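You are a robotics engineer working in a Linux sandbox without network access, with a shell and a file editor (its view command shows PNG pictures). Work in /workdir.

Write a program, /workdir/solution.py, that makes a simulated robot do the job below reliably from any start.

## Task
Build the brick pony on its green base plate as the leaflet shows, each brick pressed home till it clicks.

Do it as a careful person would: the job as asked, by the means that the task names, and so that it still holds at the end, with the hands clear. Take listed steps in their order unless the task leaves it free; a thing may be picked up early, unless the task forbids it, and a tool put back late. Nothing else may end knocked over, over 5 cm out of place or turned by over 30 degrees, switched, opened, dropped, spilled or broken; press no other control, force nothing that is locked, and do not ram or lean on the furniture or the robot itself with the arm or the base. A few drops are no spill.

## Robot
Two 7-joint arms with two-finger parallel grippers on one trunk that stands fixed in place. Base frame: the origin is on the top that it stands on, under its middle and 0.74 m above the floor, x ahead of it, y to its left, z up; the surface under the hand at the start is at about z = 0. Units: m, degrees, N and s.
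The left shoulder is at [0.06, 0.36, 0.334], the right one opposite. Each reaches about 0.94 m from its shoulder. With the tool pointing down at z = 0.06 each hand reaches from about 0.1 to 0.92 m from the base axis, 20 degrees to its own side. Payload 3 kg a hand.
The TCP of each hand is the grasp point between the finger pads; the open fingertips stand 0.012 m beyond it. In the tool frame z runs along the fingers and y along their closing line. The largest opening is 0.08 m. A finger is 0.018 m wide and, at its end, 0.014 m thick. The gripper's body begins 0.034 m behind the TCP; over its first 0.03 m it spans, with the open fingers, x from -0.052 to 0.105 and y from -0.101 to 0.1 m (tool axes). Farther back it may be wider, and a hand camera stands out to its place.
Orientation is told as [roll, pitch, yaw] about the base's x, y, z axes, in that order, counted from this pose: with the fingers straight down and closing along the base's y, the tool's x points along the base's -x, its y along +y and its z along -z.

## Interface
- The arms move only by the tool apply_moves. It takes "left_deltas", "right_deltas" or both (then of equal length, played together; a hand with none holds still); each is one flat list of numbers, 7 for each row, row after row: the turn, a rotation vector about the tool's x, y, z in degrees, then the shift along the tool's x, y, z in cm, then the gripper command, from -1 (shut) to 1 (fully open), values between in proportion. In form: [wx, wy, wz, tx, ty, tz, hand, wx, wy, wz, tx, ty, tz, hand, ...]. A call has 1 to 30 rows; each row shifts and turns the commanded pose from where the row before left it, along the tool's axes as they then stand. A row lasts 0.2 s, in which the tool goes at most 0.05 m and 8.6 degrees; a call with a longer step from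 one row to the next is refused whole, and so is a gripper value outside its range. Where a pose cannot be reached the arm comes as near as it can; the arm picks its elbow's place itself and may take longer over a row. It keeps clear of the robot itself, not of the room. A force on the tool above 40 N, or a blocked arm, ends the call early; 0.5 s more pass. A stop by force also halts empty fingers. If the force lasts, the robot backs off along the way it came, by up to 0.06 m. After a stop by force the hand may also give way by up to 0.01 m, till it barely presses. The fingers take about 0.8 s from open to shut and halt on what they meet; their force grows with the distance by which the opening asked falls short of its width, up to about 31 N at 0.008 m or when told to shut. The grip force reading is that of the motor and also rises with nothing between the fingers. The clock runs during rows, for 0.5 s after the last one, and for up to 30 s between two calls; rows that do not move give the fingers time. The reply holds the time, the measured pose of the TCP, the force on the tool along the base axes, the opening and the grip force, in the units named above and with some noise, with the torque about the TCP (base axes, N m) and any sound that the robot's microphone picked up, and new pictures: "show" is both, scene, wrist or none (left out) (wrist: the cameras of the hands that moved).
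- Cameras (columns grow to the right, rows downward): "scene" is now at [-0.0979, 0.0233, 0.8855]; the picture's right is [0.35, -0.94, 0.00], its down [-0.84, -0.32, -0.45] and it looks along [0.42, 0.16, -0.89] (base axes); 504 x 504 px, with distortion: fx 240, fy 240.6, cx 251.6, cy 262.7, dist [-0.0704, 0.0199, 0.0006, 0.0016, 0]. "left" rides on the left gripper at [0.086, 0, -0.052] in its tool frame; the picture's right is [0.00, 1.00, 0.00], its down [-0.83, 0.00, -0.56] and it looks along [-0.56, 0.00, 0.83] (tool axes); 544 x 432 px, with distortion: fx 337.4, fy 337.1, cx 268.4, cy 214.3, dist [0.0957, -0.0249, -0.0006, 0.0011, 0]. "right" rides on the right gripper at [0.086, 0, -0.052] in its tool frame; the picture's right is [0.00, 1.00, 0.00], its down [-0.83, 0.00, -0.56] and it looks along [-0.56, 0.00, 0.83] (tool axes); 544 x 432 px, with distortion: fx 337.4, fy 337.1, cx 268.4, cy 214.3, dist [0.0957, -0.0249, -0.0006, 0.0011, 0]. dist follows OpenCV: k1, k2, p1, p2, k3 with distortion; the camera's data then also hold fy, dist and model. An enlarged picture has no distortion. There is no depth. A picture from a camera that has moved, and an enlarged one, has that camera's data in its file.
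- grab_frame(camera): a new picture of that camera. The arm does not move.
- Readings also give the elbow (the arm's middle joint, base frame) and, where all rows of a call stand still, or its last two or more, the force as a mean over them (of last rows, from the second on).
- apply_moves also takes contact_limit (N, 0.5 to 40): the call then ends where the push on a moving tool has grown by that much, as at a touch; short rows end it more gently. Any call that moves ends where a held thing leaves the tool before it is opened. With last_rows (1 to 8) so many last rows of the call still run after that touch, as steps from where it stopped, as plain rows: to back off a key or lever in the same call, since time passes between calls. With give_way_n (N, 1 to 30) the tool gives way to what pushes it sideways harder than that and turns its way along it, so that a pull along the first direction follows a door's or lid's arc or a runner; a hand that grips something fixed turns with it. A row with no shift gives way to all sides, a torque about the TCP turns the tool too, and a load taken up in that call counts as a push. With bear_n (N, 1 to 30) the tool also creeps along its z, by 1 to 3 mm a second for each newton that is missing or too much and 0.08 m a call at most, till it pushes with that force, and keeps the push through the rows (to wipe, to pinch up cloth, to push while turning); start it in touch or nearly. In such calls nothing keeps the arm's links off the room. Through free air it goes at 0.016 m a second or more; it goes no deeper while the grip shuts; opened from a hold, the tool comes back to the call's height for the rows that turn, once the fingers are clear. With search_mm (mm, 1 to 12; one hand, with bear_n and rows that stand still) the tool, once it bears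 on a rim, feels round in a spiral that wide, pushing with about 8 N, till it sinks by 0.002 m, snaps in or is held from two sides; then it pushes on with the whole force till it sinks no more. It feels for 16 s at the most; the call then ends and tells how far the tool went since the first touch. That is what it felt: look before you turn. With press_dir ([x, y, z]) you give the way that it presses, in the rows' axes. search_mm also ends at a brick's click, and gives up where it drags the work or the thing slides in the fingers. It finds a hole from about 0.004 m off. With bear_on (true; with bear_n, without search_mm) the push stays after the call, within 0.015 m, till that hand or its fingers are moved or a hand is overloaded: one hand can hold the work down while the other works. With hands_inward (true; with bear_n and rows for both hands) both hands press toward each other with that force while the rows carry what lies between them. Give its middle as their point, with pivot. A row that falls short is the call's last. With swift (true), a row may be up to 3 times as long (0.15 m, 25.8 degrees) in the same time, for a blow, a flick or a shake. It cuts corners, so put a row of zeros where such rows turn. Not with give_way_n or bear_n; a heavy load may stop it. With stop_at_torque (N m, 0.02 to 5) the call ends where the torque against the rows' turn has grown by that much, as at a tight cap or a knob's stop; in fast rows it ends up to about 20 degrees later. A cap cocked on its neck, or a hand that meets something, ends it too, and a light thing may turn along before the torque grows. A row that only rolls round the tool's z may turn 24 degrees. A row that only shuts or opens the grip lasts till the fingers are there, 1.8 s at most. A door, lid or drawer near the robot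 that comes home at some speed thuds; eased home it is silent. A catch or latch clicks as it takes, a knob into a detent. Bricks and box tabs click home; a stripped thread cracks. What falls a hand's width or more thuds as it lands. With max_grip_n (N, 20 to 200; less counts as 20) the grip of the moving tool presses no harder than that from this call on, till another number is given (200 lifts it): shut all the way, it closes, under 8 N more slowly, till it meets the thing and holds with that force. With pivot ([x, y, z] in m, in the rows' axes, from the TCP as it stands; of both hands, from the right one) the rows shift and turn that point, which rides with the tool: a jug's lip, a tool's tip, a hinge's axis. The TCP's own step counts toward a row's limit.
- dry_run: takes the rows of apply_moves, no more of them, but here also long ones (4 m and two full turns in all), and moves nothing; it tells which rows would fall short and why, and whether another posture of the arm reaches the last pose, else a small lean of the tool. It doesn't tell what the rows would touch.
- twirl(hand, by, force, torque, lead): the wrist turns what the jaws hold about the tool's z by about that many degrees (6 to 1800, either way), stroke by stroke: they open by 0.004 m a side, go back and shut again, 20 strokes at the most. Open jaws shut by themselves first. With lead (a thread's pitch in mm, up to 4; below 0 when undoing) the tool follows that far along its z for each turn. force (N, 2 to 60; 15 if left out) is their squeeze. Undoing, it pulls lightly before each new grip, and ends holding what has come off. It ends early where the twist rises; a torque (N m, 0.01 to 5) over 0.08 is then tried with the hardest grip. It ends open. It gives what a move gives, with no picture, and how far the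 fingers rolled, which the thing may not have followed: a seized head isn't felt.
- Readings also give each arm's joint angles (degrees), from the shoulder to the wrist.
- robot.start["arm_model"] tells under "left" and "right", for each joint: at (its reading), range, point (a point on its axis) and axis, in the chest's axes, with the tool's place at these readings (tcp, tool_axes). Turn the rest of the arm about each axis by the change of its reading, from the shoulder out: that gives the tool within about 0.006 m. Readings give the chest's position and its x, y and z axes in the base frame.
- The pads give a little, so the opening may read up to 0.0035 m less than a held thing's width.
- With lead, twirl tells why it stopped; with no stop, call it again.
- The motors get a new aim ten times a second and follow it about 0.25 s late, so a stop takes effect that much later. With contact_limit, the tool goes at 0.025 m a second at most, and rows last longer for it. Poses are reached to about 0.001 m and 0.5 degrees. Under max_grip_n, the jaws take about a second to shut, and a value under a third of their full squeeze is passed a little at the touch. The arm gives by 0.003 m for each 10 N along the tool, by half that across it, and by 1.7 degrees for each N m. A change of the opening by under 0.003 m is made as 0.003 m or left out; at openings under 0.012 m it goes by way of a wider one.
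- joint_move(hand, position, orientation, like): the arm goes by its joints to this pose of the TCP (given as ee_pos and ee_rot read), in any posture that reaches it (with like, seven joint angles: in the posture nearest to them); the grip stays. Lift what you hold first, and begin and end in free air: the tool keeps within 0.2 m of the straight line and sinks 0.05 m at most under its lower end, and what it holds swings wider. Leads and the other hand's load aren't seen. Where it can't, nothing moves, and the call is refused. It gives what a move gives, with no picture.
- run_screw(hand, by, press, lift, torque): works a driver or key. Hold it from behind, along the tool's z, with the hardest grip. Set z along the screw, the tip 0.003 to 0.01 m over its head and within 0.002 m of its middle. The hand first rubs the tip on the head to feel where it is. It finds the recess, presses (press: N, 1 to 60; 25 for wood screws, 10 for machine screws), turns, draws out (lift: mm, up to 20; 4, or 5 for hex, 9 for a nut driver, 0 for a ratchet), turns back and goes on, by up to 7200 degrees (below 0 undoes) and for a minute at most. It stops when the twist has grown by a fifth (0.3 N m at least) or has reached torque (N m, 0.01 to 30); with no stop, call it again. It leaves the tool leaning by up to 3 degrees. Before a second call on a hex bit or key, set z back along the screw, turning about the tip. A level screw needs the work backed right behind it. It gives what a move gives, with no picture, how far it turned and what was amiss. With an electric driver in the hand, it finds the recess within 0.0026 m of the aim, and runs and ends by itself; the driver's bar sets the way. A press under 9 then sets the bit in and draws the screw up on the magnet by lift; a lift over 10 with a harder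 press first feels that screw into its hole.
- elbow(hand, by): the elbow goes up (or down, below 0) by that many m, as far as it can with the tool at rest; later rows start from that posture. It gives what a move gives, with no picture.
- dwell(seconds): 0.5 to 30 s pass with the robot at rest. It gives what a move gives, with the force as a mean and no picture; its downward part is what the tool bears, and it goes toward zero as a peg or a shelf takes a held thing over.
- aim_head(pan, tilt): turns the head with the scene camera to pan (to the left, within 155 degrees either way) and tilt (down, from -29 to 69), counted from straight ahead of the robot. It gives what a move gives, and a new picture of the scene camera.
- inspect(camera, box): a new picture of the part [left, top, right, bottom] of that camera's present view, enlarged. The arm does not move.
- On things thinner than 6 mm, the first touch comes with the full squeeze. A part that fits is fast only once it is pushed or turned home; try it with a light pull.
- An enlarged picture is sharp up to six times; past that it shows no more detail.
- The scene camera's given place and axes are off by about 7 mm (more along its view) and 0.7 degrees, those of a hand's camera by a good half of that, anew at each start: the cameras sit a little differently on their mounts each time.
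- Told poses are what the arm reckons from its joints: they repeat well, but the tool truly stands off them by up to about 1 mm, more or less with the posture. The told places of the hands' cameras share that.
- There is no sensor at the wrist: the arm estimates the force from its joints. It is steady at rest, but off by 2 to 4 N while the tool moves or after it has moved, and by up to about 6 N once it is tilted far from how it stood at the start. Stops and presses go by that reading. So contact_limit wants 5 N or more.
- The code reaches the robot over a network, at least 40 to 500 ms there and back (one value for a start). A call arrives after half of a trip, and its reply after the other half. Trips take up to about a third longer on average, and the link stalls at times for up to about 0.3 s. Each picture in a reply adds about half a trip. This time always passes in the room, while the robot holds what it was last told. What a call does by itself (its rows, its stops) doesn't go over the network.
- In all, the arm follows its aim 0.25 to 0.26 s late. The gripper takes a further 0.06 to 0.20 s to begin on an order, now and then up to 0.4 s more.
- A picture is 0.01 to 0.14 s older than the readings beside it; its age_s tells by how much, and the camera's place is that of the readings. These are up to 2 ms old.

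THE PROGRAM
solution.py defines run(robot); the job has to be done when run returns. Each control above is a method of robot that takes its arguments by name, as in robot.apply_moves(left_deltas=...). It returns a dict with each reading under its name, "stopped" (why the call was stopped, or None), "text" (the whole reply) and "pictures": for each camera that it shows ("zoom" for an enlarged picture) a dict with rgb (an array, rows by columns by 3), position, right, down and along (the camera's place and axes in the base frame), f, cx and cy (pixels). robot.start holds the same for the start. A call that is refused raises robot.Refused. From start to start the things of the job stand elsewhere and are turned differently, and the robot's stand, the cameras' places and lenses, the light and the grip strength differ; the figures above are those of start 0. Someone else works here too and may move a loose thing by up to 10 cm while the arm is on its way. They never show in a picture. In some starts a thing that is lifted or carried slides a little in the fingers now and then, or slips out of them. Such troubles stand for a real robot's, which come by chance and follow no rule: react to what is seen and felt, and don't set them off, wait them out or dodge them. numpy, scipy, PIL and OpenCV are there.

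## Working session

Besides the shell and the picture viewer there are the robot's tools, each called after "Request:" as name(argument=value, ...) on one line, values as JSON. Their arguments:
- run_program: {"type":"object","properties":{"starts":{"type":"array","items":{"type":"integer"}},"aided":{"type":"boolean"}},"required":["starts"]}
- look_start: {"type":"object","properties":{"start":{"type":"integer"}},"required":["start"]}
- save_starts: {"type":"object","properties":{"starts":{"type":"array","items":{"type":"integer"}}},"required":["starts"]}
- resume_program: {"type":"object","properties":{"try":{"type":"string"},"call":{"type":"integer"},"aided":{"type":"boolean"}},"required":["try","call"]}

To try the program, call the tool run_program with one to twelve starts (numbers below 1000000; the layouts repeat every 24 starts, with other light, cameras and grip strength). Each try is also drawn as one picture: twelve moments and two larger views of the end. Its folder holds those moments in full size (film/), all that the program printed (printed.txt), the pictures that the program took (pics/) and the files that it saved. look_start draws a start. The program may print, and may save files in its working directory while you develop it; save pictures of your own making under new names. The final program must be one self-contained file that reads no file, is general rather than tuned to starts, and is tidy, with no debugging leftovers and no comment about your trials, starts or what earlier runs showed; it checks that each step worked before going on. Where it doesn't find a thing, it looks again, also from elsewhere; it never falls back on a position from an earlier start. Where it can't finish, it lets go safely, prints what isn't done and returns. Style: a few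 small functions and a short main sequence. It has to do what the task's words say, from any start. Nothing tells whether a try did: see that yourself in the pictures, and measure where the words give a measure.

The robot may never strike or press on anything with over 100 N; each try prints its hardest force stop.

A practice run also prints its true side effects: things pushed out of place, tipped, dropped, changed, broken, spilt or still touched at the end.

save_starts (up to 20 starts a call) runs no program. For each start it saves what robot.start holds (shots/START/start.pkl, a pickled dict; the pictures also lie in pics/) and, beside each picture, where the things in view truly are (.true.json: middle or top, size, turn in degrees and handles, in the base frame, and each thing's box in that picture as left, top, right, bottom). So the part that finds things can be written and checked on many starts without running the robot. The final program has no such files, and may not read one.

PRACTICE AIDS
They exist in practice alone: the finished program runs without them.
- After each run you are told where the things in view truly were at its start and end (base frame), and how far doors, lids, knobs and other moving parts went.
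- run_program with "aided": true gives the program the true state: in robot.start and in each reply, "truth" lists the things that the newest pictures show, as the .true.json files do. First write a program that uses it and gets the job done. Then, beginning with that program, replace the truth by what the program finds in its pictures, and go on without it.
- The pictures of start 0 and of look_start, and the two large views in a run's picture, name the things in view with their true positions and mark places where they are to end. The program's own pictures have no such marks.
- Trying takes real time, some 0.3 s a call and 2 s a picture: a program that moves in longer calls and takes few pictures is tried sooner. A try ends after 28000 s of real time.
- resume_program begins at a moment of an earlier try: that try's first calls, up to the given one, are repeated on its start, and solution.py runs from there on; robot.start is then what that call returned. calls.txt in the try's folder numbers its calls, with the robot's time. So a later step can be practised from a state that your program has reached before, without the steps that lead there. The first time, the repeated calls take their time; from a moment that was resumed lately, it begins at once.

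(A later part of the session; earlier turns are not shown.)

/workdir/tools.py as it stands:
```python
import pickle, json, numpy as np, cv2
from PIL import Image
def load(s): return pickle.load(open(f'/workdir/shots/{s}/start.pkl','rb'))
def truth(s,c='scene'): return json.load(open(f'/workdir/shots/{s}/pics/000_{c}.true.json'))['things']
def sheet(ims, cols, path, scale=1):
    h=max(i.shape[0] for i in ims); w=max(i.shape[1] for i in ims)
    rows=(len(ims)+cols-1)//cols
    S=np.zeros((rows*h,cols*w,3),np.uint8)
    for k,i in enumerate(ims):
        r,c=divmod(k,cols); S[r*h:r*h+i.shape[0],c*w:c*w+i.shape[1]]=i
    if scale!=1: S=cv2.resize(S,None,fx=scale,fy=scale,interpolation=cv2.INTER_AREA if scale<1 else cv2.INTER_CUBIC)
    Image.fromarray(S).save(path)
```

View /workdir/runs/003_start1/film.png

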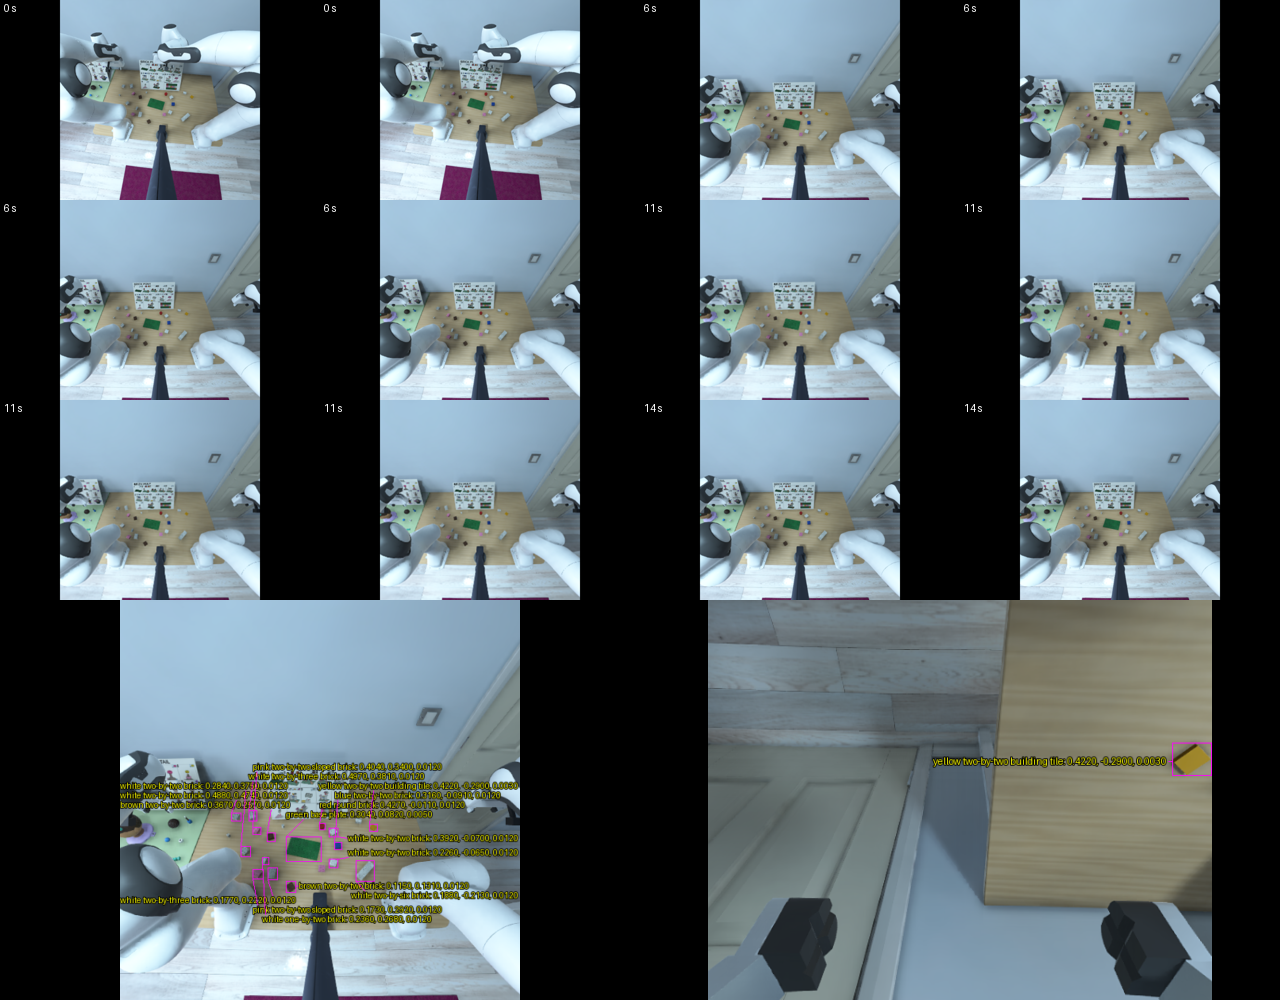

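```bash
cd /workdir; python3 -c "
from tools import *
import glob
fs=sorted(glob.glob('runs/003_start1/pics/*zoom.png'))
sheet([np.array(Image.open(f).convert('RGB')) for f in fs],6,'v/a.png',0.5)
"
```

```text
(no output)
```

View /workdir/v/a.png

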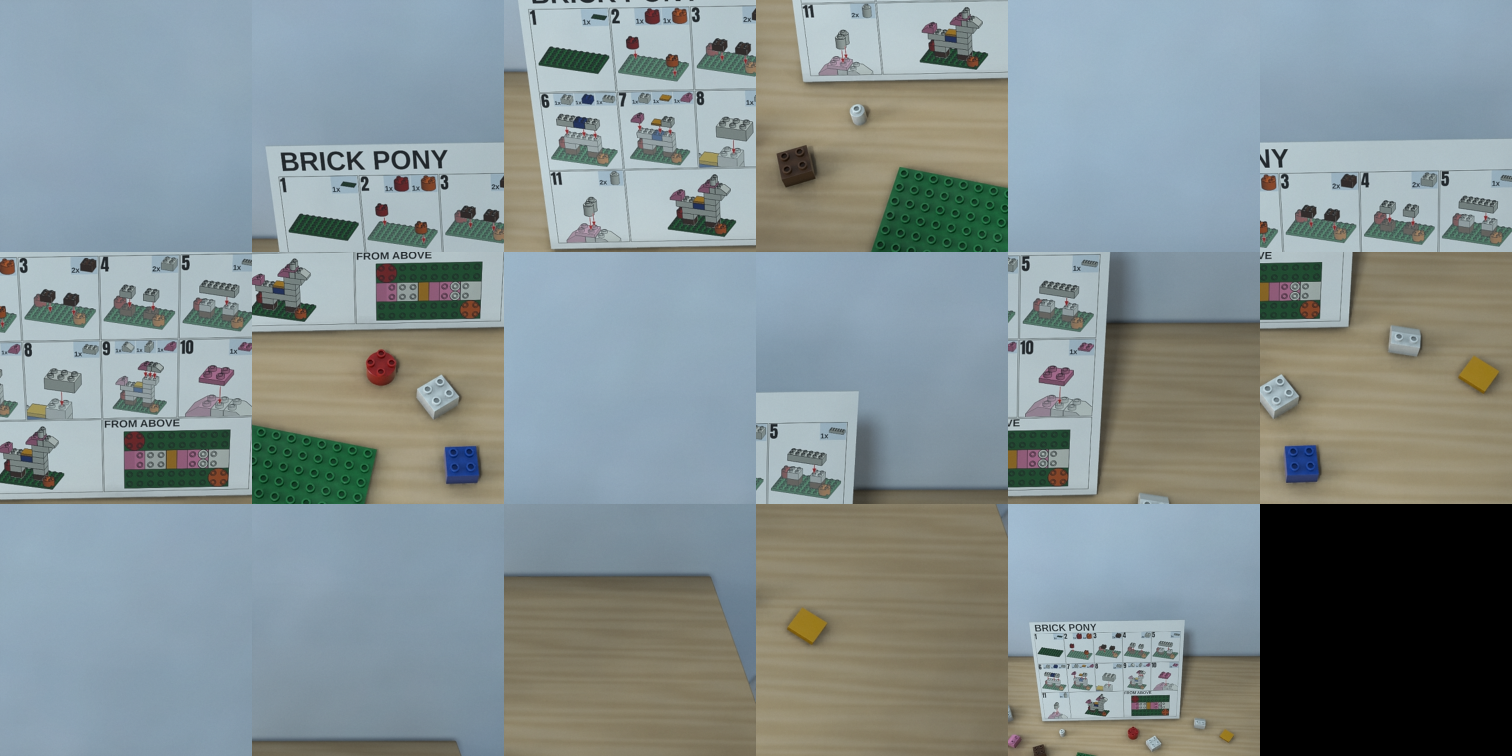

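```bash
cd /workdir; cat > solution.py <<'EOF'
import numpy as np, cv2
from PIL import Image
def run(robot):
    s=robot.start
    r=robot.joint_move(hand='right',position=[0.3,-0.6,0.35],orientation=[0,0,0])
    r=robot.joint_move(hand='left',position=[0.45,0.09,0.25],orientation=[0,-15,0])
    r=robot.grab_frame(camera='left')
    print(r['text'])
    for x in range(0,544-135,102):
        for y in range(0,432-107,81):
            r=robot.inspect(camera='left',box=[x,y,x+136,y+108])
EOF
```

```text
(no output)
```

Request:
run_program(starts=[1], aided=true)

```text
start 1: the program ran to its end; ended at 17 s after 28 calls; force stops 0; side effects: none; picture: runs/004_start1/film.png
truly, at the start (base frame, m): green base plate middle [0.304, 0.082, 0.005], turned 78.0 degrees; red round brick middle [0.427, -0.011, 0.012], turned -46.0 degrees; brown two-by-two brick middle [0.115, 0.131, 0.012], turned 125.0 degrees; brown two-by-two brick middle [0.367, 0.257, 0.012], turned 109.0 degrees; white two-by-two brick middle [0.226, -0.065, 0.012], turned -22.0 degrees; white two-by-two brick middle [0.392, -0.07, 0.012], turned -147.0 degrees; white two-by-six brick middle [0.188, -0.213, 0.012], turned 134.0 degrees; white two-by-three brick middle [0.177, 0.222, 0.012], turned -5.0 degrees; blue two-by-two brick middle [0.316, -0.091, 0.012], turned 92.0 degrees; white two-by-two brick middle [0.488, 0.474, 0.012], turned -16.0 degrees; pink two-by-two sloped brick middle [0.173, 0.292, 0.012], turned -25.0 degrees; yellow two-by-two building tile middle [0.422, -0.29, 0.003], turned 141.0 degrees; white two-by-two brick middle [0.284, 0.375, 0.012], turned -35.0 degrees; white two-by-three brick middle [0.497, 0.381, 0.012], turned -157.0 degrees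; pink two-by-two sloped brick middle [0.404, 0.34, 0.012], turned 64.0 degrees; white one-by-two brick middle [0.236, 0.268, 0.012], turned 167.0 degrees
truly, at the end (base frame, m): green base plate middle [0.304, 0.082, 0.005], turned 78.0 degrees; red round brick middle [0.427, -0.011, 0.012], turned -46.0 degrees; brown two-by-two brick middle [0.115, 0.131, 0.012], turned 125.0 degrees; brown two-by-two brick middle [0.367, 0.257, 0.012], turned 109.0 degrees; white two-by-two brick middle [0.226, -0.065, 0.012], turned -22.0 degrees; white two-by-two brick middle [0.392, -0.07, 0.012], turned -147.0 degrees; white two-by-six brick middle [0.188, -0.213, 0.012], turned 134.0 degrees; white two-by-three brick middle [0.177, 0.222, 0.012], turned -5.0 degrees; blue two-by-two brick middle [0.316, -0.091, 0.012], turned 92.0 degrees; white two-by-two brick middle [0.488, 0.474, 0.012], turned -16.0 degrees; pink two-by-two sloped brick middle [0.173, 0.292, 0.012], turned -25.0 degrees; yellow two-by-two building tile middle [0.422, -0.29, 0.003], turned 141.0 degrees; white two-by-two brick middle [0.284, 0.375, 0.012], turned -35.0 degrees; white two-by-three brick middle [0.497, 0.381, 0.012], turned -157.0 degrees; pink two-by-two sloped brick middle [0.404, 0.34, 0.012], turned 64.0 degrees; white one-by-two brick middle [0.236, 0.268, 0.012], turned 167.0 degrees
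taken
```

```bash
cd /workdir; ls runs/004_start1/pics/*.png; python3 -c "
from tools import *
import glob
fs=sorted(glob.glob('runs/004_start1/pics/*left.png'))
im=np.array(Image.open(fs[-1]).convert('RGB'))[::-1,::-1]
sheet([im],1,'v/a.png',2)
"
```

```text
runs/004_start1/pics/000_left.png
runs/004_start1/pics/000_right.png
runs/004_start1/pics/000_scene.png
runs/004_start1/pics/003_left.png
runs/004_start1/pics/005_zoom.png
runs/004_start1/pics/006_zoom.png
runs/004_start1/pics/007_zoom.png
runs/004_start1/pics/008_zoom.png
runs/004_start1/pics/009_zoom.png
runs/004_start1/pics/010_zoom.png
runs/004_start1/pics/011_zoom.png
runs/004_start1/pics/012_zoom.png
runs/004_start1/pics/013_zoom.png
runs/004_start1/pics/014_zoom.png
runs/004_start1/pics/015_zoom.png
runs/004_start1/pics/017_zoom.png
runs/004_start1/pics/018_zoom.png
runs/004_start1/pics/019_zoom.png
runs/004_start1/pics/020_zoom.png
runs/004_start1/pics/021_zoom.png
runs/004_start1/pics/022_zoom.png
runs/004_start1/pics/023_zoom.png
runs/004_start1/pics/024_zoom.png
runs/004_start1/pics/025_zoom.png
runs/004_start1/pics/026_zoom.png
runs/004_start1/pics/027_zoom.png
runs/004_start1/pics/029_zoom.png
runs/004_start1/pics/030_zoom.png
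runs/004_start1/pics/031_zoom.png
```

View /workdir/v/a.png

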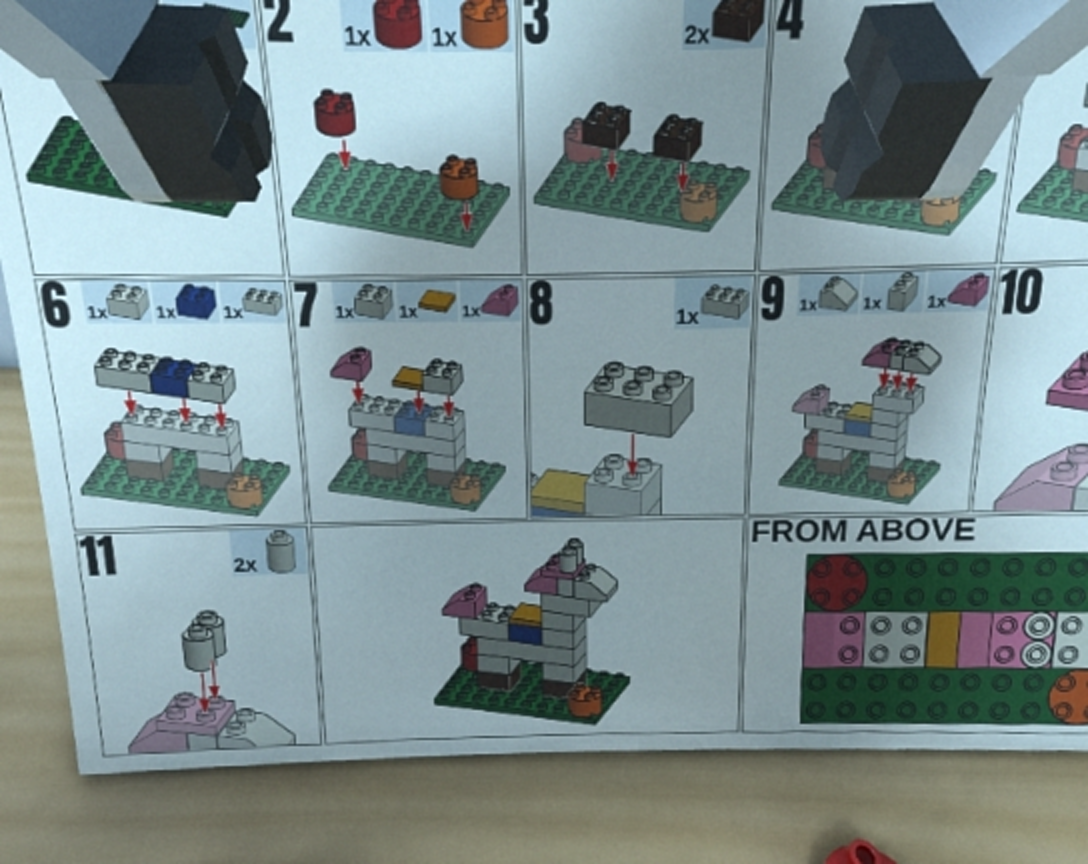

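```bash
cd /workdir; cat >> tools.py <<'EOF'
import glob
def mosaic(files, F, W, H):
    S=np.zeros((H,W,3),np.uint8)
    for f in files:
        im=np.array(Image.open(f).convert('RGB')); j=json.load(open(f[:-4]+'.json'))
        k=F/j['f']
        M=np.array([[k,0,W/2-k*j['cx']],[0,k,H/2-k*j['cy']]])
        w=cv2.warpAffine(im,M,(W,H),flags=cv2.INTER_CUBIC); m=cv2.warpAffine(np.ones(im.shape[:2],np.float32),M,(W,H))>0.99
        S[m]=w[m]
    return S
EOF
python3 -c "
from tools import *
S=mosaic(sorted(glob.glob('runs/004_start1/pics/*zoom.png')),1350,2200,1760)[::-1,::-1]
Image.fromarray(S).save('v/leaf1.png')
Image.fromarray(S[540:1100,60:1100]).resize((1560,840),Image.BICUBIC).save('v/a.png')
Image.fromarray(S[540:1560,1050:2200]).resize((1495,1326),Image.BICUBIC).save('v/b.png')
"
sed -i 's/\[0.45,0.09,0.25\]/[0.47,-0.02,0.29]/' solution.py
```

```text
(no output)
```

View /workdir/v/a.png

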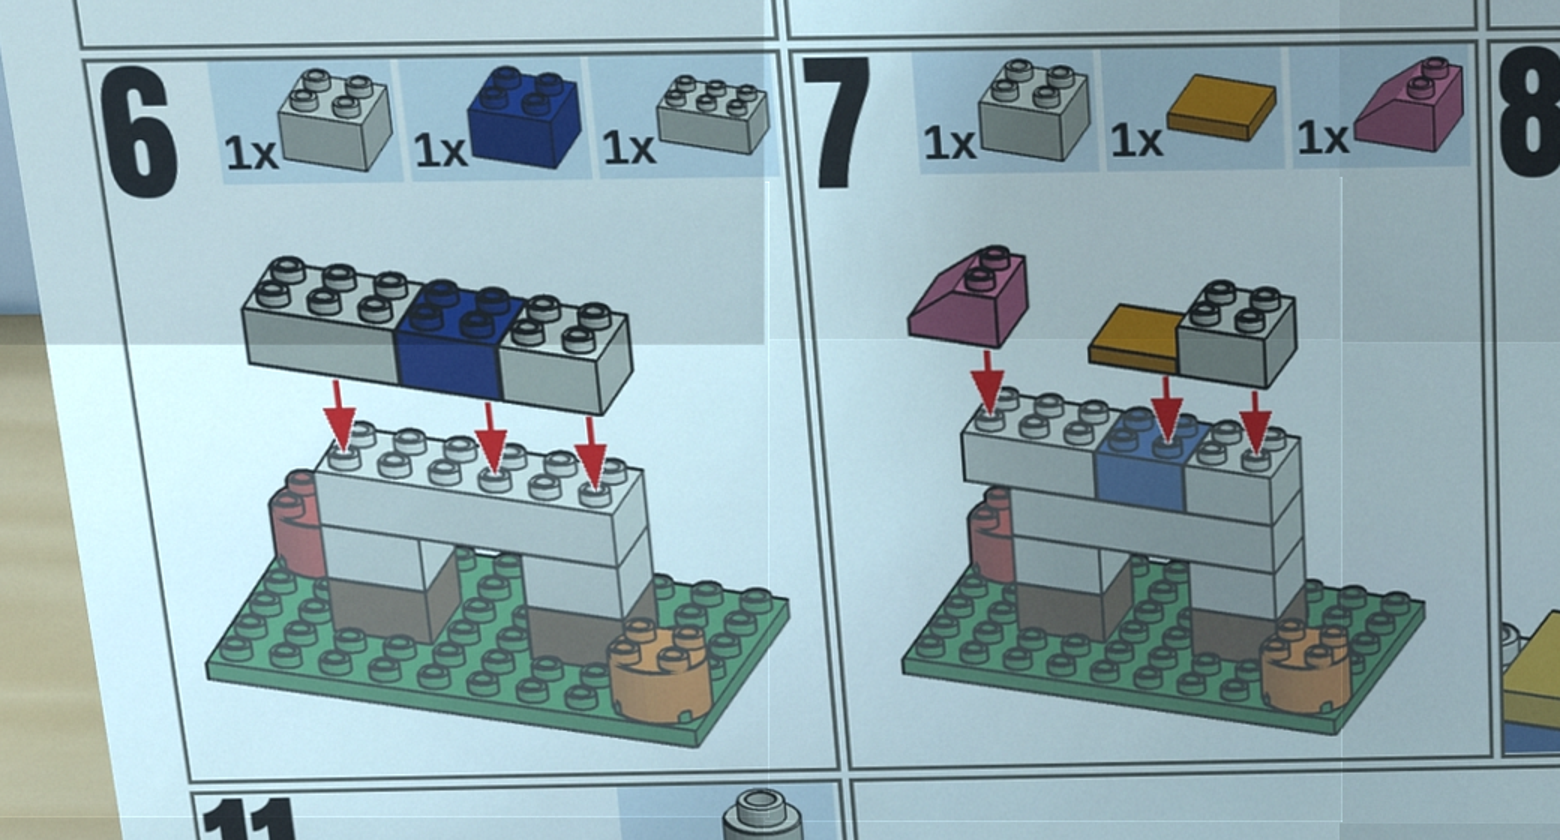

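View /workdir/v/b.png

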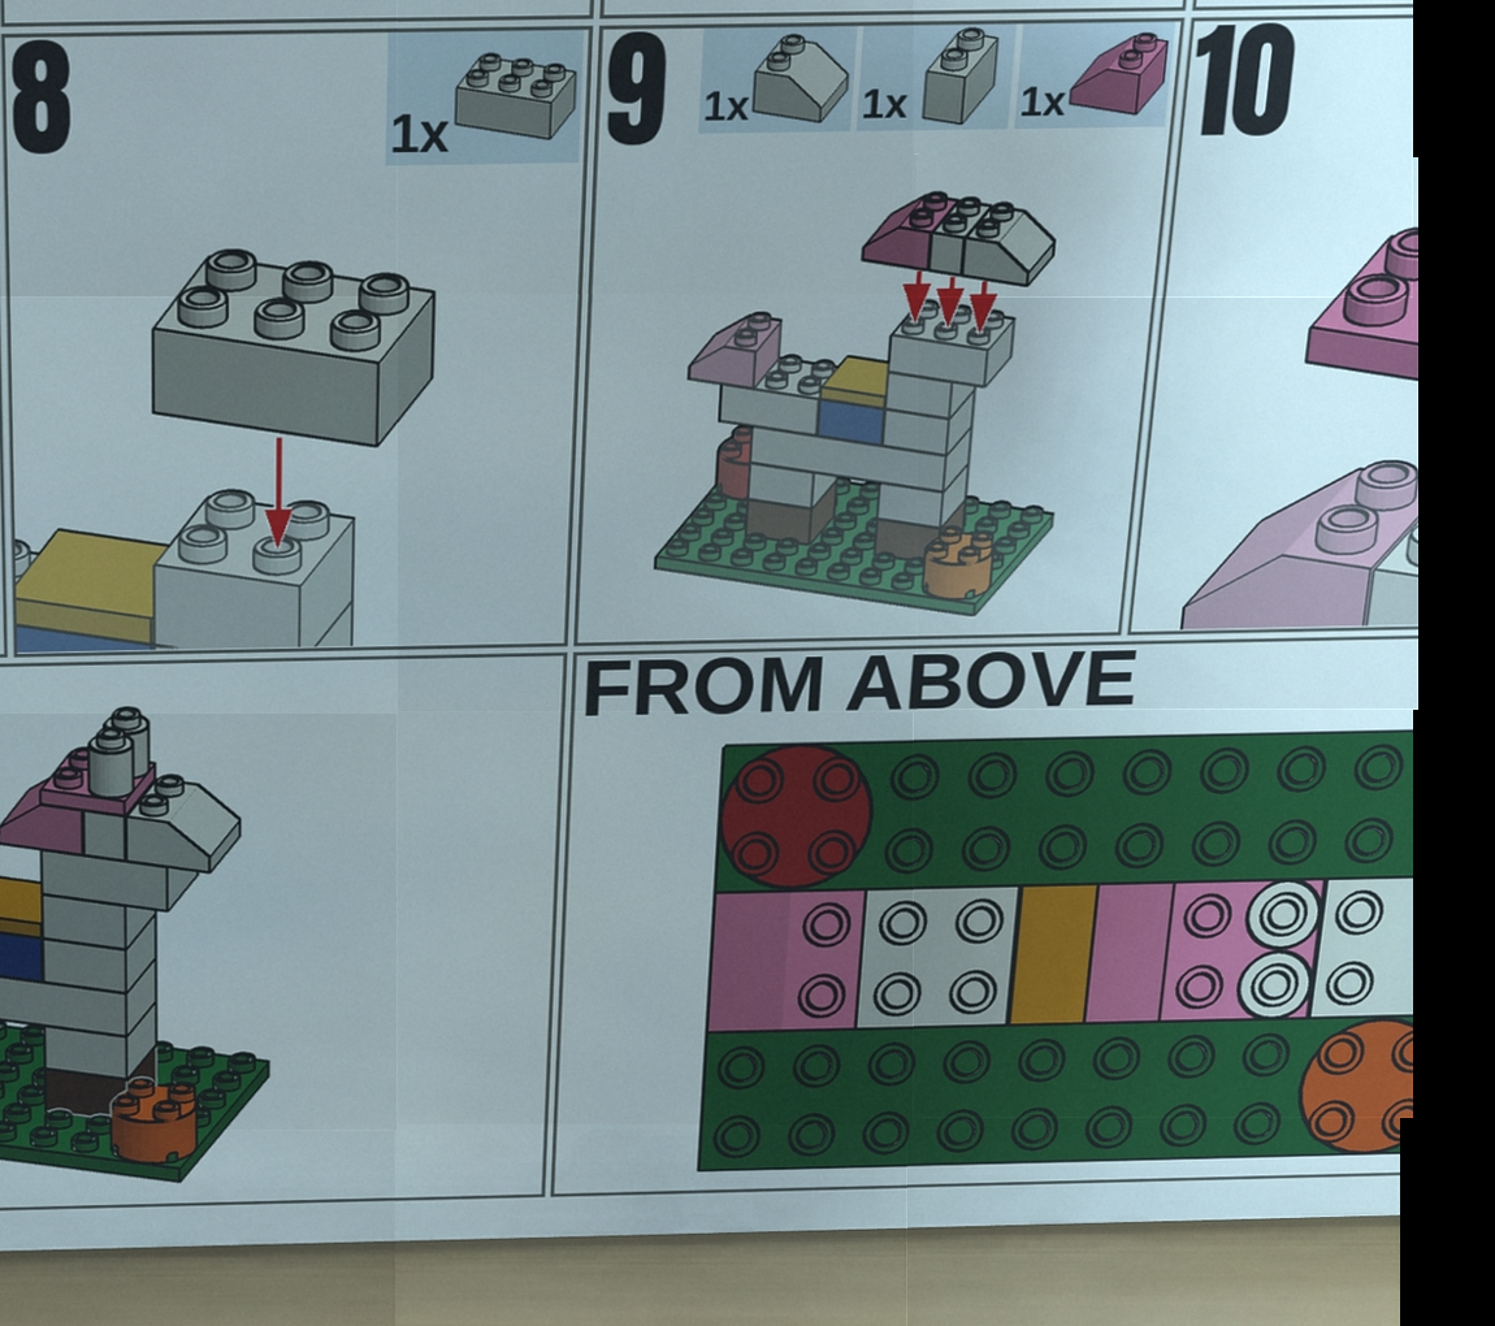

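Request:
run_program(starts=[1], aided=true)

```text
start 1: the program ran to its end; ended at 18 s after 28 calls; force stops 0; side effects: none; picture: runs/005_start1/film.png
truly, at the start (base frame, m): green base plate middle [0.304, 0.082, 0.005], turned 78.0 degrees; red round brick middle [0.427, -0.011, 0.012], turned -46.0 degrees; brown two-by-two brick middle [0.115, 0.131, 0.012], turned 125.0 degrees; brown two-by-two brick middle [0.367, 0.257, 0.012], turned 109.0 degrees; white two-by-two brick middle [0.226, -0.065, 0.012], turned -22.0 degrees; white two-by-two brick middle [0.392, -0.07, 0.012], turned -147.0 degrees; white two-by-six brick middle [0.188, -0.213, 0.012], turned 134.0 degrees; white two-by-three brick middle [0.177, 0.222, 0.012], turned -5.0 degrees; blue two-by-two brick middle [0.316, -0.091, 0.012], turned 92.0 degrees; white two-by-two brick middle [0.488, 0.474, 0.012], turned -16.0 degrees; pink two-by-two sloped brick middle [0.173, 0.292, 0.012], turned -25.0 degrees; yellow two-by-two building tile middle [0.422, -0.29, 0.003], turned 141.0 degrees; white two-by-two brick middle [0.284, 0.375, 0.012], turned -35.0 degrees; white two-by-three brick middle [0.497, 0.381, 0.012], turned -157.0 degrees; pink two-by-two sloped brick middle [0.404, 0.34, 0.012], turned 64.0 degrees; white one-by-two brick middle [0.236, 0.268, 0.012], turned 167.0 degrees
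truly, at the end (base frame, m): green base plate middle [0.304, 0.082, 0.005], turned 78.0 degrees; orange round brick middle [0.174, 0.416, 0.012], turned 45.0 degrees; red round brick middle [0.427, -0.011, 0.012], turned -46.0 degrees; brown two-by-two brick middle [0.115, 0.131, 0.012], turned 125.0 degrees; brown two-by-two brick middle [0.367, 0.257, 0.012], turned 109.0 degrees; white two-by-two brick middle [0.226, -0.065, 0.012], turned -22.0 degrees; white two-by-two brick middle [0.392, -0.07, 0.012], turned -147.0 degrees; white two-by-six brick middle [0.188, -0.213, 0.012], turned 134.0 degrees; white two-by-three brick middle [0.177, 0.222, 0.012], turned -5.0 degrees; blue two-by-two brick middle [0.316, -0.091, 0.012], turned 92.0 degrees; white two-by-two brick middle [0.488, 0.474, 0.012], turned -16.0 degrees; pink two-by-two sloped brick middle [0.173, 0.292, 0.012], turned -25.0 degrees; yellow two-by-two building tile middle [0.422, -0.29, 0.003], turned 141.0 degrees; white two-by-two brick middle [0.284, 0.375, 0.012], turned -35.0 degrees; white two-by-three brick middle [0.497, 0.381, 0.012], turned -157.0 degrees; pink two-by-two sloped brick middle [0.404, 0.34, 0.012], turned 64.0 degrees
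taken
```

```bash
cd /workdir; python3 -c "
from tools import *
S=mosaic(sorted(glob.glob('runs/005_start1/pics/*zoom.png')),1350,2200,1760)[::-1,::-1]
Image.fromarray(S).save('v/leaf2.png')
Image.fromarray(S[0:1350,400:1900]).save('v/a.png')
"

```

```text
(no output)
```

View /workdir/v/a.png

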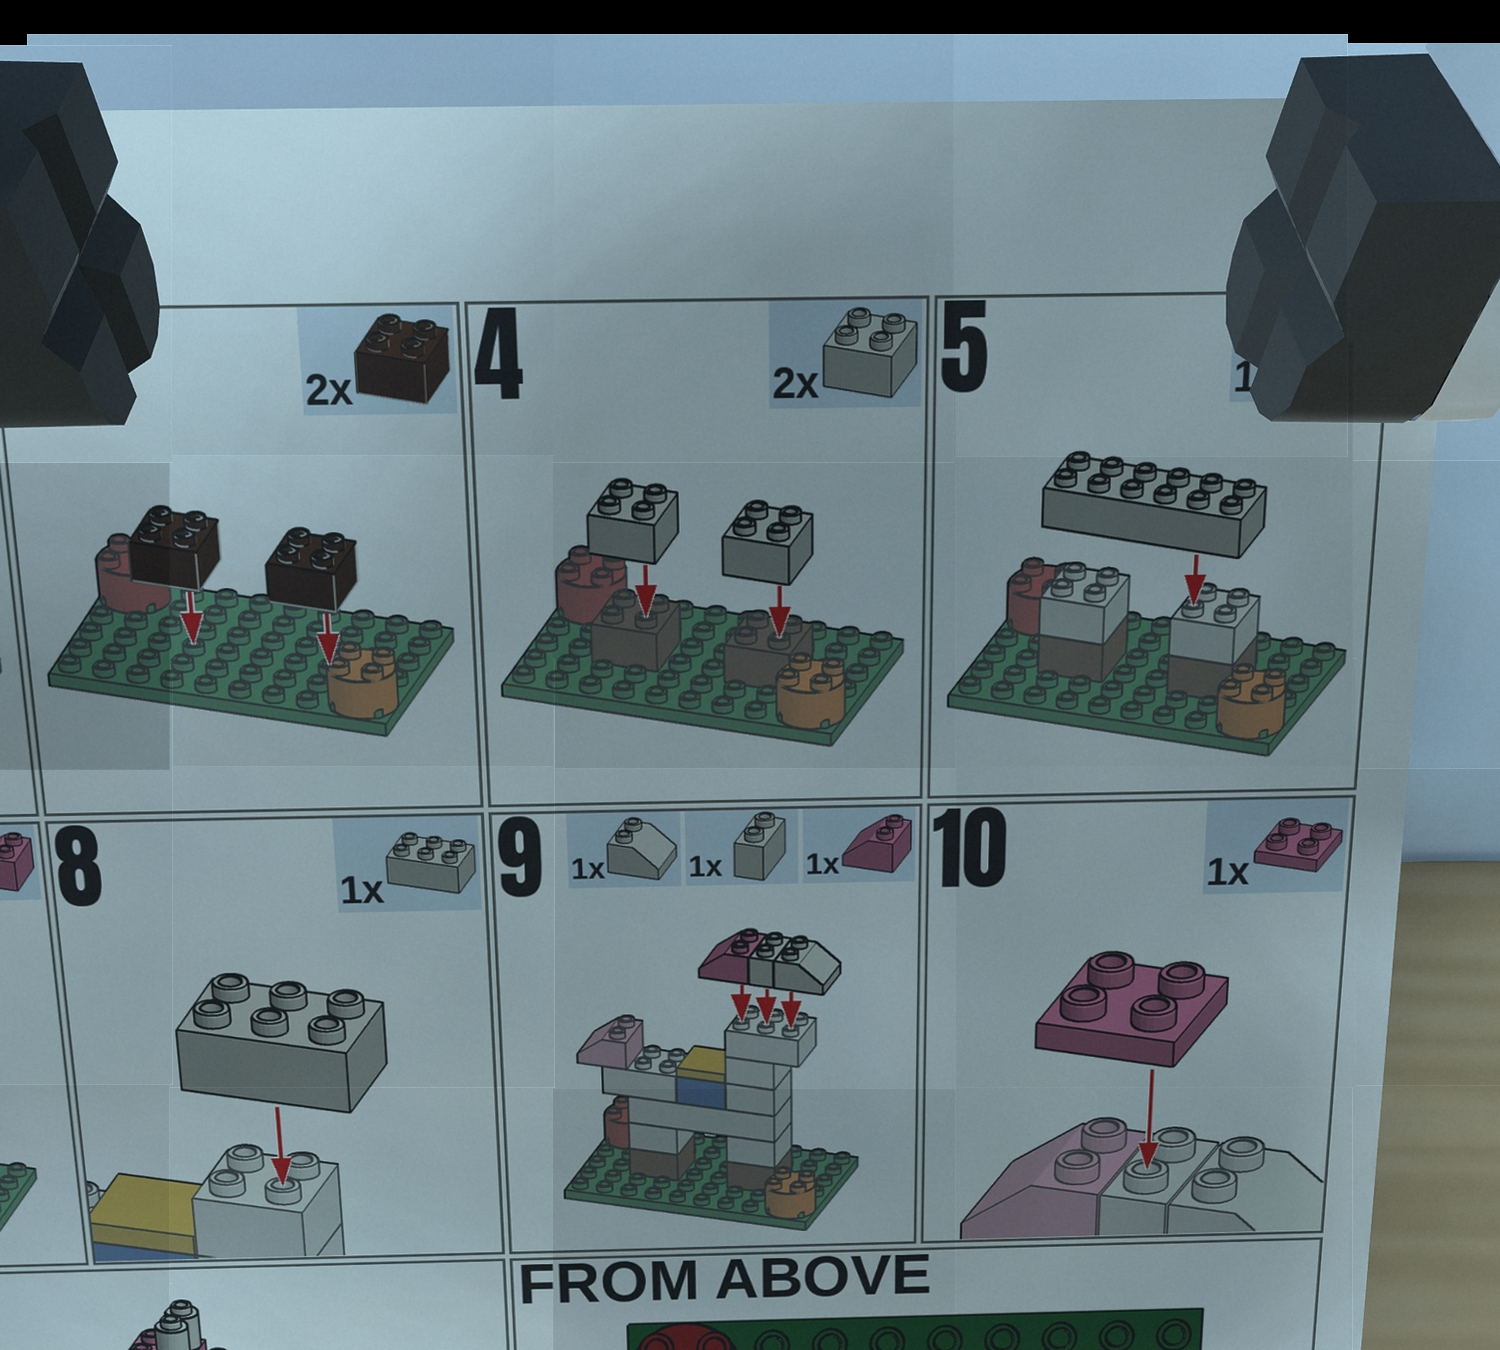

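```bash
cd /workdir
cat > solution.py <<'EOF'
import numpy as np, cv2, pickle
from PIL import Image
def run(robot):
    s=robot.start
    r=robot.joint_move(hand='left',position=[0.25,0.72,0.40],orientation=[0,0,30])
    r=robot.joint_move(hand='right',position=[0.25,-0.72,0.40],orientation=[0,0,-30])
    r=robot.aim_head(pan=0,tilt=66)
    out=[r]
    for x in range(132,132+2*120,120):
        for y in range(180,181,120):
            r=robot.inspect(camera='scene',box=[x-10,y,x+140,y+150]); out.append(r)
    r=robot.inspect(camera='scene',box=[170,130,340,300]); out.append(r)
    pickle.dump(out,open('out.pkl','wb'))
EOF
```

```text
(no output)
```

Request:
run_program(starts=[0,2,7,18])

```text
start 0: the program ran to its end; ended at 6 s after 6 calls; force stops 0; side effects: none; picture: runs/006_start0/film.png
truly, at the start (base frame, m): green base plate middle [0.072, 0.21, 0.005], turned 1.0 degrees; orange round brick middle [0.4, 0.135, 0.012], turned -102.0 degrees; red round brick middle [0.465, 0.188, 0.012], turned -171.0 degrees; brown two-by-two brick middle [0.288, 0.391, 0.012], turned -32.0 degrees; brown two-by-two brick middle [0.278, 0.461, 0.012], turned -43.0 degrees; white two-by-two brick middle [0.16, -0.012, 0.012], turned 124.0 degrees; white two-by-two brick middle [0.198, -0.201, 0.012], turned 48.0 degrees; white two-by-six brick middle [0.184, 0.078, 0.012], turned 80.0 degrees; white two-by-three brick middle [0.302, 0.279, 0.012], turned 128.0 degrees; blue two-by-two brick middle [0.26, 0.081, 0.012], turned -58.0 degrees; white two-by-two brick middle [0.464, 0.346, 0.012], turned -8.0 degrees; pink two-by-two sloped brick middle [0.3, 0.64, 0.012], turned 67.0 degrees; yellow two-by-two building tile middle [0.37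, 0.027, 0.003], turned -171.0 degrees; white two-by-two brick middle [0.374, 0.229, 0.012], turned 58.0 degrees; pink two-by-two sloped brick middle [0.424, 0.422, 0.012], turned -2.0 degrees; white one-by-two brick middle [0.373, 0.602, 0.012], turned -2.0 degrees
truly, at the end (base frame, m): green base plate middle [0.072, 0.21, 0.005], turned 1.0 degrees; orange round brick middle [0.4, 0.135, 0.012], turned -102.0 degrees; red round brick middle [0.465, 0.188, 0.012], turned -171.0 degrees; brown two-by-two brick middle [0.288, 0.391, 0.012], turned -32.0 degrees; white two-by-two brick middle [0.16, -0.012, 0.012], turned 124.0 degrees; white two-by-two brick middle [0.198, -0.201, 0.012], turned 48.0 degrees; white two-by-six brick middle [0.184, 0.078, 0.012], turned 80.0 degrees; white two-by-three brick middle [0.302, 0.279, 0.012], turned 128.0 degrees; blue two-by-two brick middle [0.26, 0.081, 0.012], turned -58.0 degrees; white two-by-two brick middle [0.464, 0.346, 0.012], turned -8.0 degrees; pink two-by-two sloped brick middle [0.3, 0.64, 0.012], turned 67.0 degrees; yellow two-by-two building tile middle [0.37, 0.027, 0.003], turned -171.0 degrees; white two-by-two brick middle [0.374, 0.229, 0.012], turned 58.0 degrees; pink two-by-two sloped brick middle [0.424, 0.422, 0.012], turned -2.0 degrees; white one-by-two brick middle [0.373, 0.602, 0.012], turned -2.0 degrees; white two-by-two sloped brick middle [0.107, -0.072, 0.012], turned -44.0 degrees

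start 2: the program ran to its end; ended at 6 s after 6 calls; force stops 0; side effects: none; picture: runs/006_start2/film.png
truly, at the start (base frame, m): green base plate middle [0.398, -0.106, 0.005], turned 16.0 degrees; orange round brick middle [0.474, 0.049, 0.012], turned -33.0 degrees; red round brick middle [0.254, -0.101, 0.012], turned 36.0 degrees; brown two-by-two brick middle [0.393, 0.115, 0.012], turned -36.0 degrees; brown two-by-two brick middle [0.367, 0.176, 0.012], turned -141.0 degrees; white two-by-two brick middle [0.196, -0.255, 0.012], turned 126.0 degrees; white two-by-two brick middle [0.432, -0.228, 0.012], turned -46.0 degrees; white two-by-six brick middle [0.24, -0.173, 0.012], turned -169.0 degrees; white two-by-three brick middle [0.334, 0.315, 0.012], turned 14.0 degrees; blue two-by-two brick middle [0.177, 0.004, 0.012], turned -61.0 degrees; white two-by-two brick middle [0.467, 0.229, 0.012], turned 40.0 degrees; pink two-by-two sloped brick middle [0.203, 0.186, 0.012], turned -48.0 degrees; yellow two-by-two building tile middle [0.415, -0.342, 0.003], turned -144.0 degrees; white two-by-two brick middle [0.06, 0.138, 0.012], turned 53.0 degrees; white two-by-three brick middle [0.295, 0.1, 0.012], turned -23.0 degrees; pink two-by-two sloped brick middle [0.299, 0.221, 0.012], turned 113.0 degrees
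truly, at the end (base frame, m): green base plate middle [0.398, -0.106, 0.005], turned 16.0 degrees; orange round brick middle [0.474, 0.049, 0.012], turned -33.0 degrees; red round brick middle [0.254, -0.101, 0.012], turned 36.0 degrees; brown two-by-two brick middle [0.393, 0.115, 0.012], turned -36.0 degrees; brown two-by-two brick middle [0.367, 0.176, 0.012], turned -141.0 degrees; white two-by-two brick middle [0.196, -0.255, 0.012], turned 126.0 degrees; white two-by-two brick middle [0.432, -0.228, 0.012], turned -46.0 degrees; white two-by-six brick middle [0.24, -0.173, 0.012], turned -169.0 degrees; white two-by-three brick middle [0.334, 0.315, 0.012], turned 14.0 degrees; blue two-by-two brick middle [0.177, 0.004, 0.012], turned -61.0 degrees; white two-by-two brick middle [0.467, 0.229, 0.012], turned 40.0 degrees; pink two-by-two sloped brick middle [0.203, 0.186, 0.012], turned -48.0 degrees; yellow two-by-two building tile middle [0.415, -0.342, 0.003], turned -144.0 degrees; white two-by-two brick middle [0.06, 0.138, 0.012], turned 53.0 degrees; white two-by-three brick middle [0.295, 0.1, 0.012], turned -23.0 degrees; pink two-by-two sloped brick middle [0.299, 0.221, 0.012], turned 113.0 degrees

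start 7: the program ran to its end; ended at 6 s after 6 calls; force stops 0; side effects: none; picture: runs/006_start7/film.png
truly, at the start (base frame, m): green base plate middle [0.331, -0.252, 0.005], turned -96.0 degrees; orange round brick middle [0.436, 0.125, 0.012], turned -107.0 degrees; red round brick middle [0.094, -0.008, 0.012], turned -12.0 degrees; brown two-by-two brick middle [0.151, 0.154, 0.012], turned 57.0 degrees; brown two-by-two brick middle [0.321, 0.185, 0.012], turned -8.0 degrees; white two-by-two brick middle [0.043, -0.218, 0.012], turned 162.0 degrees; white two-by-six brick middle [0.197, -0.275, 0.012], turned 179.0 degrees; white two-by-three brick middle [0.218, 0.305, 0.012], turned 136.0 degrees; blue two-by-two brick middle [0.174, -0.364, 0.012], turned -93.0 degrees; white two-by-two brick middle [0.384, 0.081, 0.012], turned -175.0 degrees; pink two-by-two sloped brick middle [0.15, -0.091, 0.012], turned -5.0 degrees; yellow two-by-two building tile middle [0.189, -0.209, 0.003], turned 106.0 degrees; white two-by-two brick middle [0.374, 0.019, 0.012], turned 123.0 degrees; white two-by-three brick middle [0.216, -0.132, 0.012], turned -1.0 degrees; pink two-by-two sloped brick middle [0.419, -0.103, 0.012], turned -22.0 degrees; white one-by-two brick middle [0.282, 0.082, 0.012], turned 78.0 degrees
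truly, at the end (base frame, m): green base plate middle [0.331, -0.252, 0.005], turned -96.0 degrees; orange round brick middle [0.436, 0.125, 0.012], turned -107.0 degrees; red round brick middle [0.094, -0.008, 0.012], turned -12.0 degrees; brown two-by-two brick middle [0.151, 0.154, 0.012], turned 57.0 degrees; brown two-by-two brick middle [0.321, 0.185, 0.012], turned -8.0 degrees; white two-by-two brick middle [0.043, -0.218, 0.012], turned 162.0 degrees; white two-by-two brick middle [0.228, -0.598, 0.012], turned 13.0 degrees; white two-by-six brick middle [0.197, -0.275, 0.012], turned 179.0 degrees; white two-by-three brick middle [0.218, 0.305, 0.012], turned 136.0 degrees; blue two-by-two brick middle [0.174, -0.364, 0.012], turned -93.0 degrees; white two-by-two brick middle [0.384, 0.081, 0.012], turned -175.0 degrees; pink two-by-two sloped brick middle [0.15, -0.091, 0.012], turned -5.0 degrees; yellow two-by-two building tile middle [0.189, -0.209, 0.003], turned 106.0 degrees; white two-by-two brick middle [0.374, 0.019, 0.012], turned 123.0 degrees; white two-by-three brick middle [0.216, -0.132, 0.012], turned -1.0 degrees; pink two-by-two sloped brick middle [0.419, -0.103, 0.012], turned -22.0 degrees

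start 18: the program ran to its end; ended at 6 s after 6 calls; force stops 0; side effects: none; picture: runs/006_start18/film.png
truly, at the start (base frame, m): green base plate middle [0.411, -0.345, 0.005], turned -95.0 degrees; orange round brick middle [0.324, 0.004, 0.012], turned 69.0 degrees; red round brick middle [0.157, -0.093, 0.012], turned -45.0 degrees; brown two-by-two brick middle [0.457, 0.142, 0.012], turned 37.0 degrees; brown two-by-two brick middle [0.27, 0.185, 0.012], turned -154.0 degrees; white two-by-two brick middle [0.211, -0.18, 0.012], turned 46.0 degrees; white two-by-two brick middle [0.09, -0.183, 0.012], turned 120.0 degrees; white two-by-six brick middle [0.275, -0.384, 0.012], turned -28.0 degrees; white two-by-three brick middle [0.113, 0.119, 0.012], turned -140.0 degrees; blue two-by-two brick middle [0.245, -0.248, 0.012], turned -40.0 degrees; white two-by-two brick middle [0.351, 0.144, 0.012], turned 103.0 degrees; pink two-by-two sloped brick middle [0.306, -0.082, 0.012], turned -132.0 degrees; white two-by-two brick middle [0.416, 0.074, 0.012], turned -131.0 degrees; white two-by-three brick middle [0.395, -0.156, 0.012], turned -171.0 degrees; pink two-by-two sloped brick middle [0.211, 0.336, 0.012], turned 98.0 degrees; white one-by-two brick middle [0.183, 0.055, 0.012], turned -57.0 degrees
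truly, at the end (base frame, m): green base plate middle [0.411, -0.345, 0.005], turned -95.0 degrees; orange round brick middle [0.324, 0.004, 0.012], turned 69.0 degrees; red round brick middle [0.157, -0.093, 0.012], turned -45.0 degrees; brown two-by-two brick middle [0.457, 0.142, 0.012], turned 37.0 degrees; brown two-by-two brick middle [0.27, 0.185, 0.012], turned -154.0 degrees; white two-by-two brick middle [0.211, -0.18, 0.012], turned 46.0 degrees; white two-by-two brick middle [0.09, -0.183, 0.012], turned 120.0 degrees; white two-by-six brick middle [0.275, -0.384, 0.012], turned -28.0 degrees; white two-by-three brick middle [0.113, 0.119, 0.012], turned -140.0 degrees; blue two-by-two brick middle [0.245, -0.248, 0.012], turned -40.0 degrees; white two-by-two brick middle [0.351, 0.144, 0.012], turned 103.0 degrees; pink two-by-two sloped brick middle [0.306, -0.082, 0.012], turned -132.0 degrees; white two-by-two brick middle [0.416, 0.074, 0.012], turned -131.0 degrees; white two-by-three brick middle [0.395, -0.156, 0.012], turned -171.0 degrees; pink two-by-two sloped brick middle [0.211, 0.336, 0.012], turned 98.0 degrees; white one-by-two brick middle [0.183, 0.055, 0.012], turned -57.0 degrees
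```

```bash
cd /workdir; python3 -c "
from tools import *
ims=[]
for s in (0,2,7,18):
    o=pickle.load(open(f'runs/006_start{s}/out.pkl','rb'))
    ims+= [cv2.resize(o[0]['pictures']['scene']['rgb'][100:400,100:400],(504,504),interpolation=cv2.INTER_CUBIC)]+[r['pictures']['zoom']['rgb'] for r in o[1:3]]
sheet(ims,3,'v/a.png',0.9)
"

```

```text
(no output)
```

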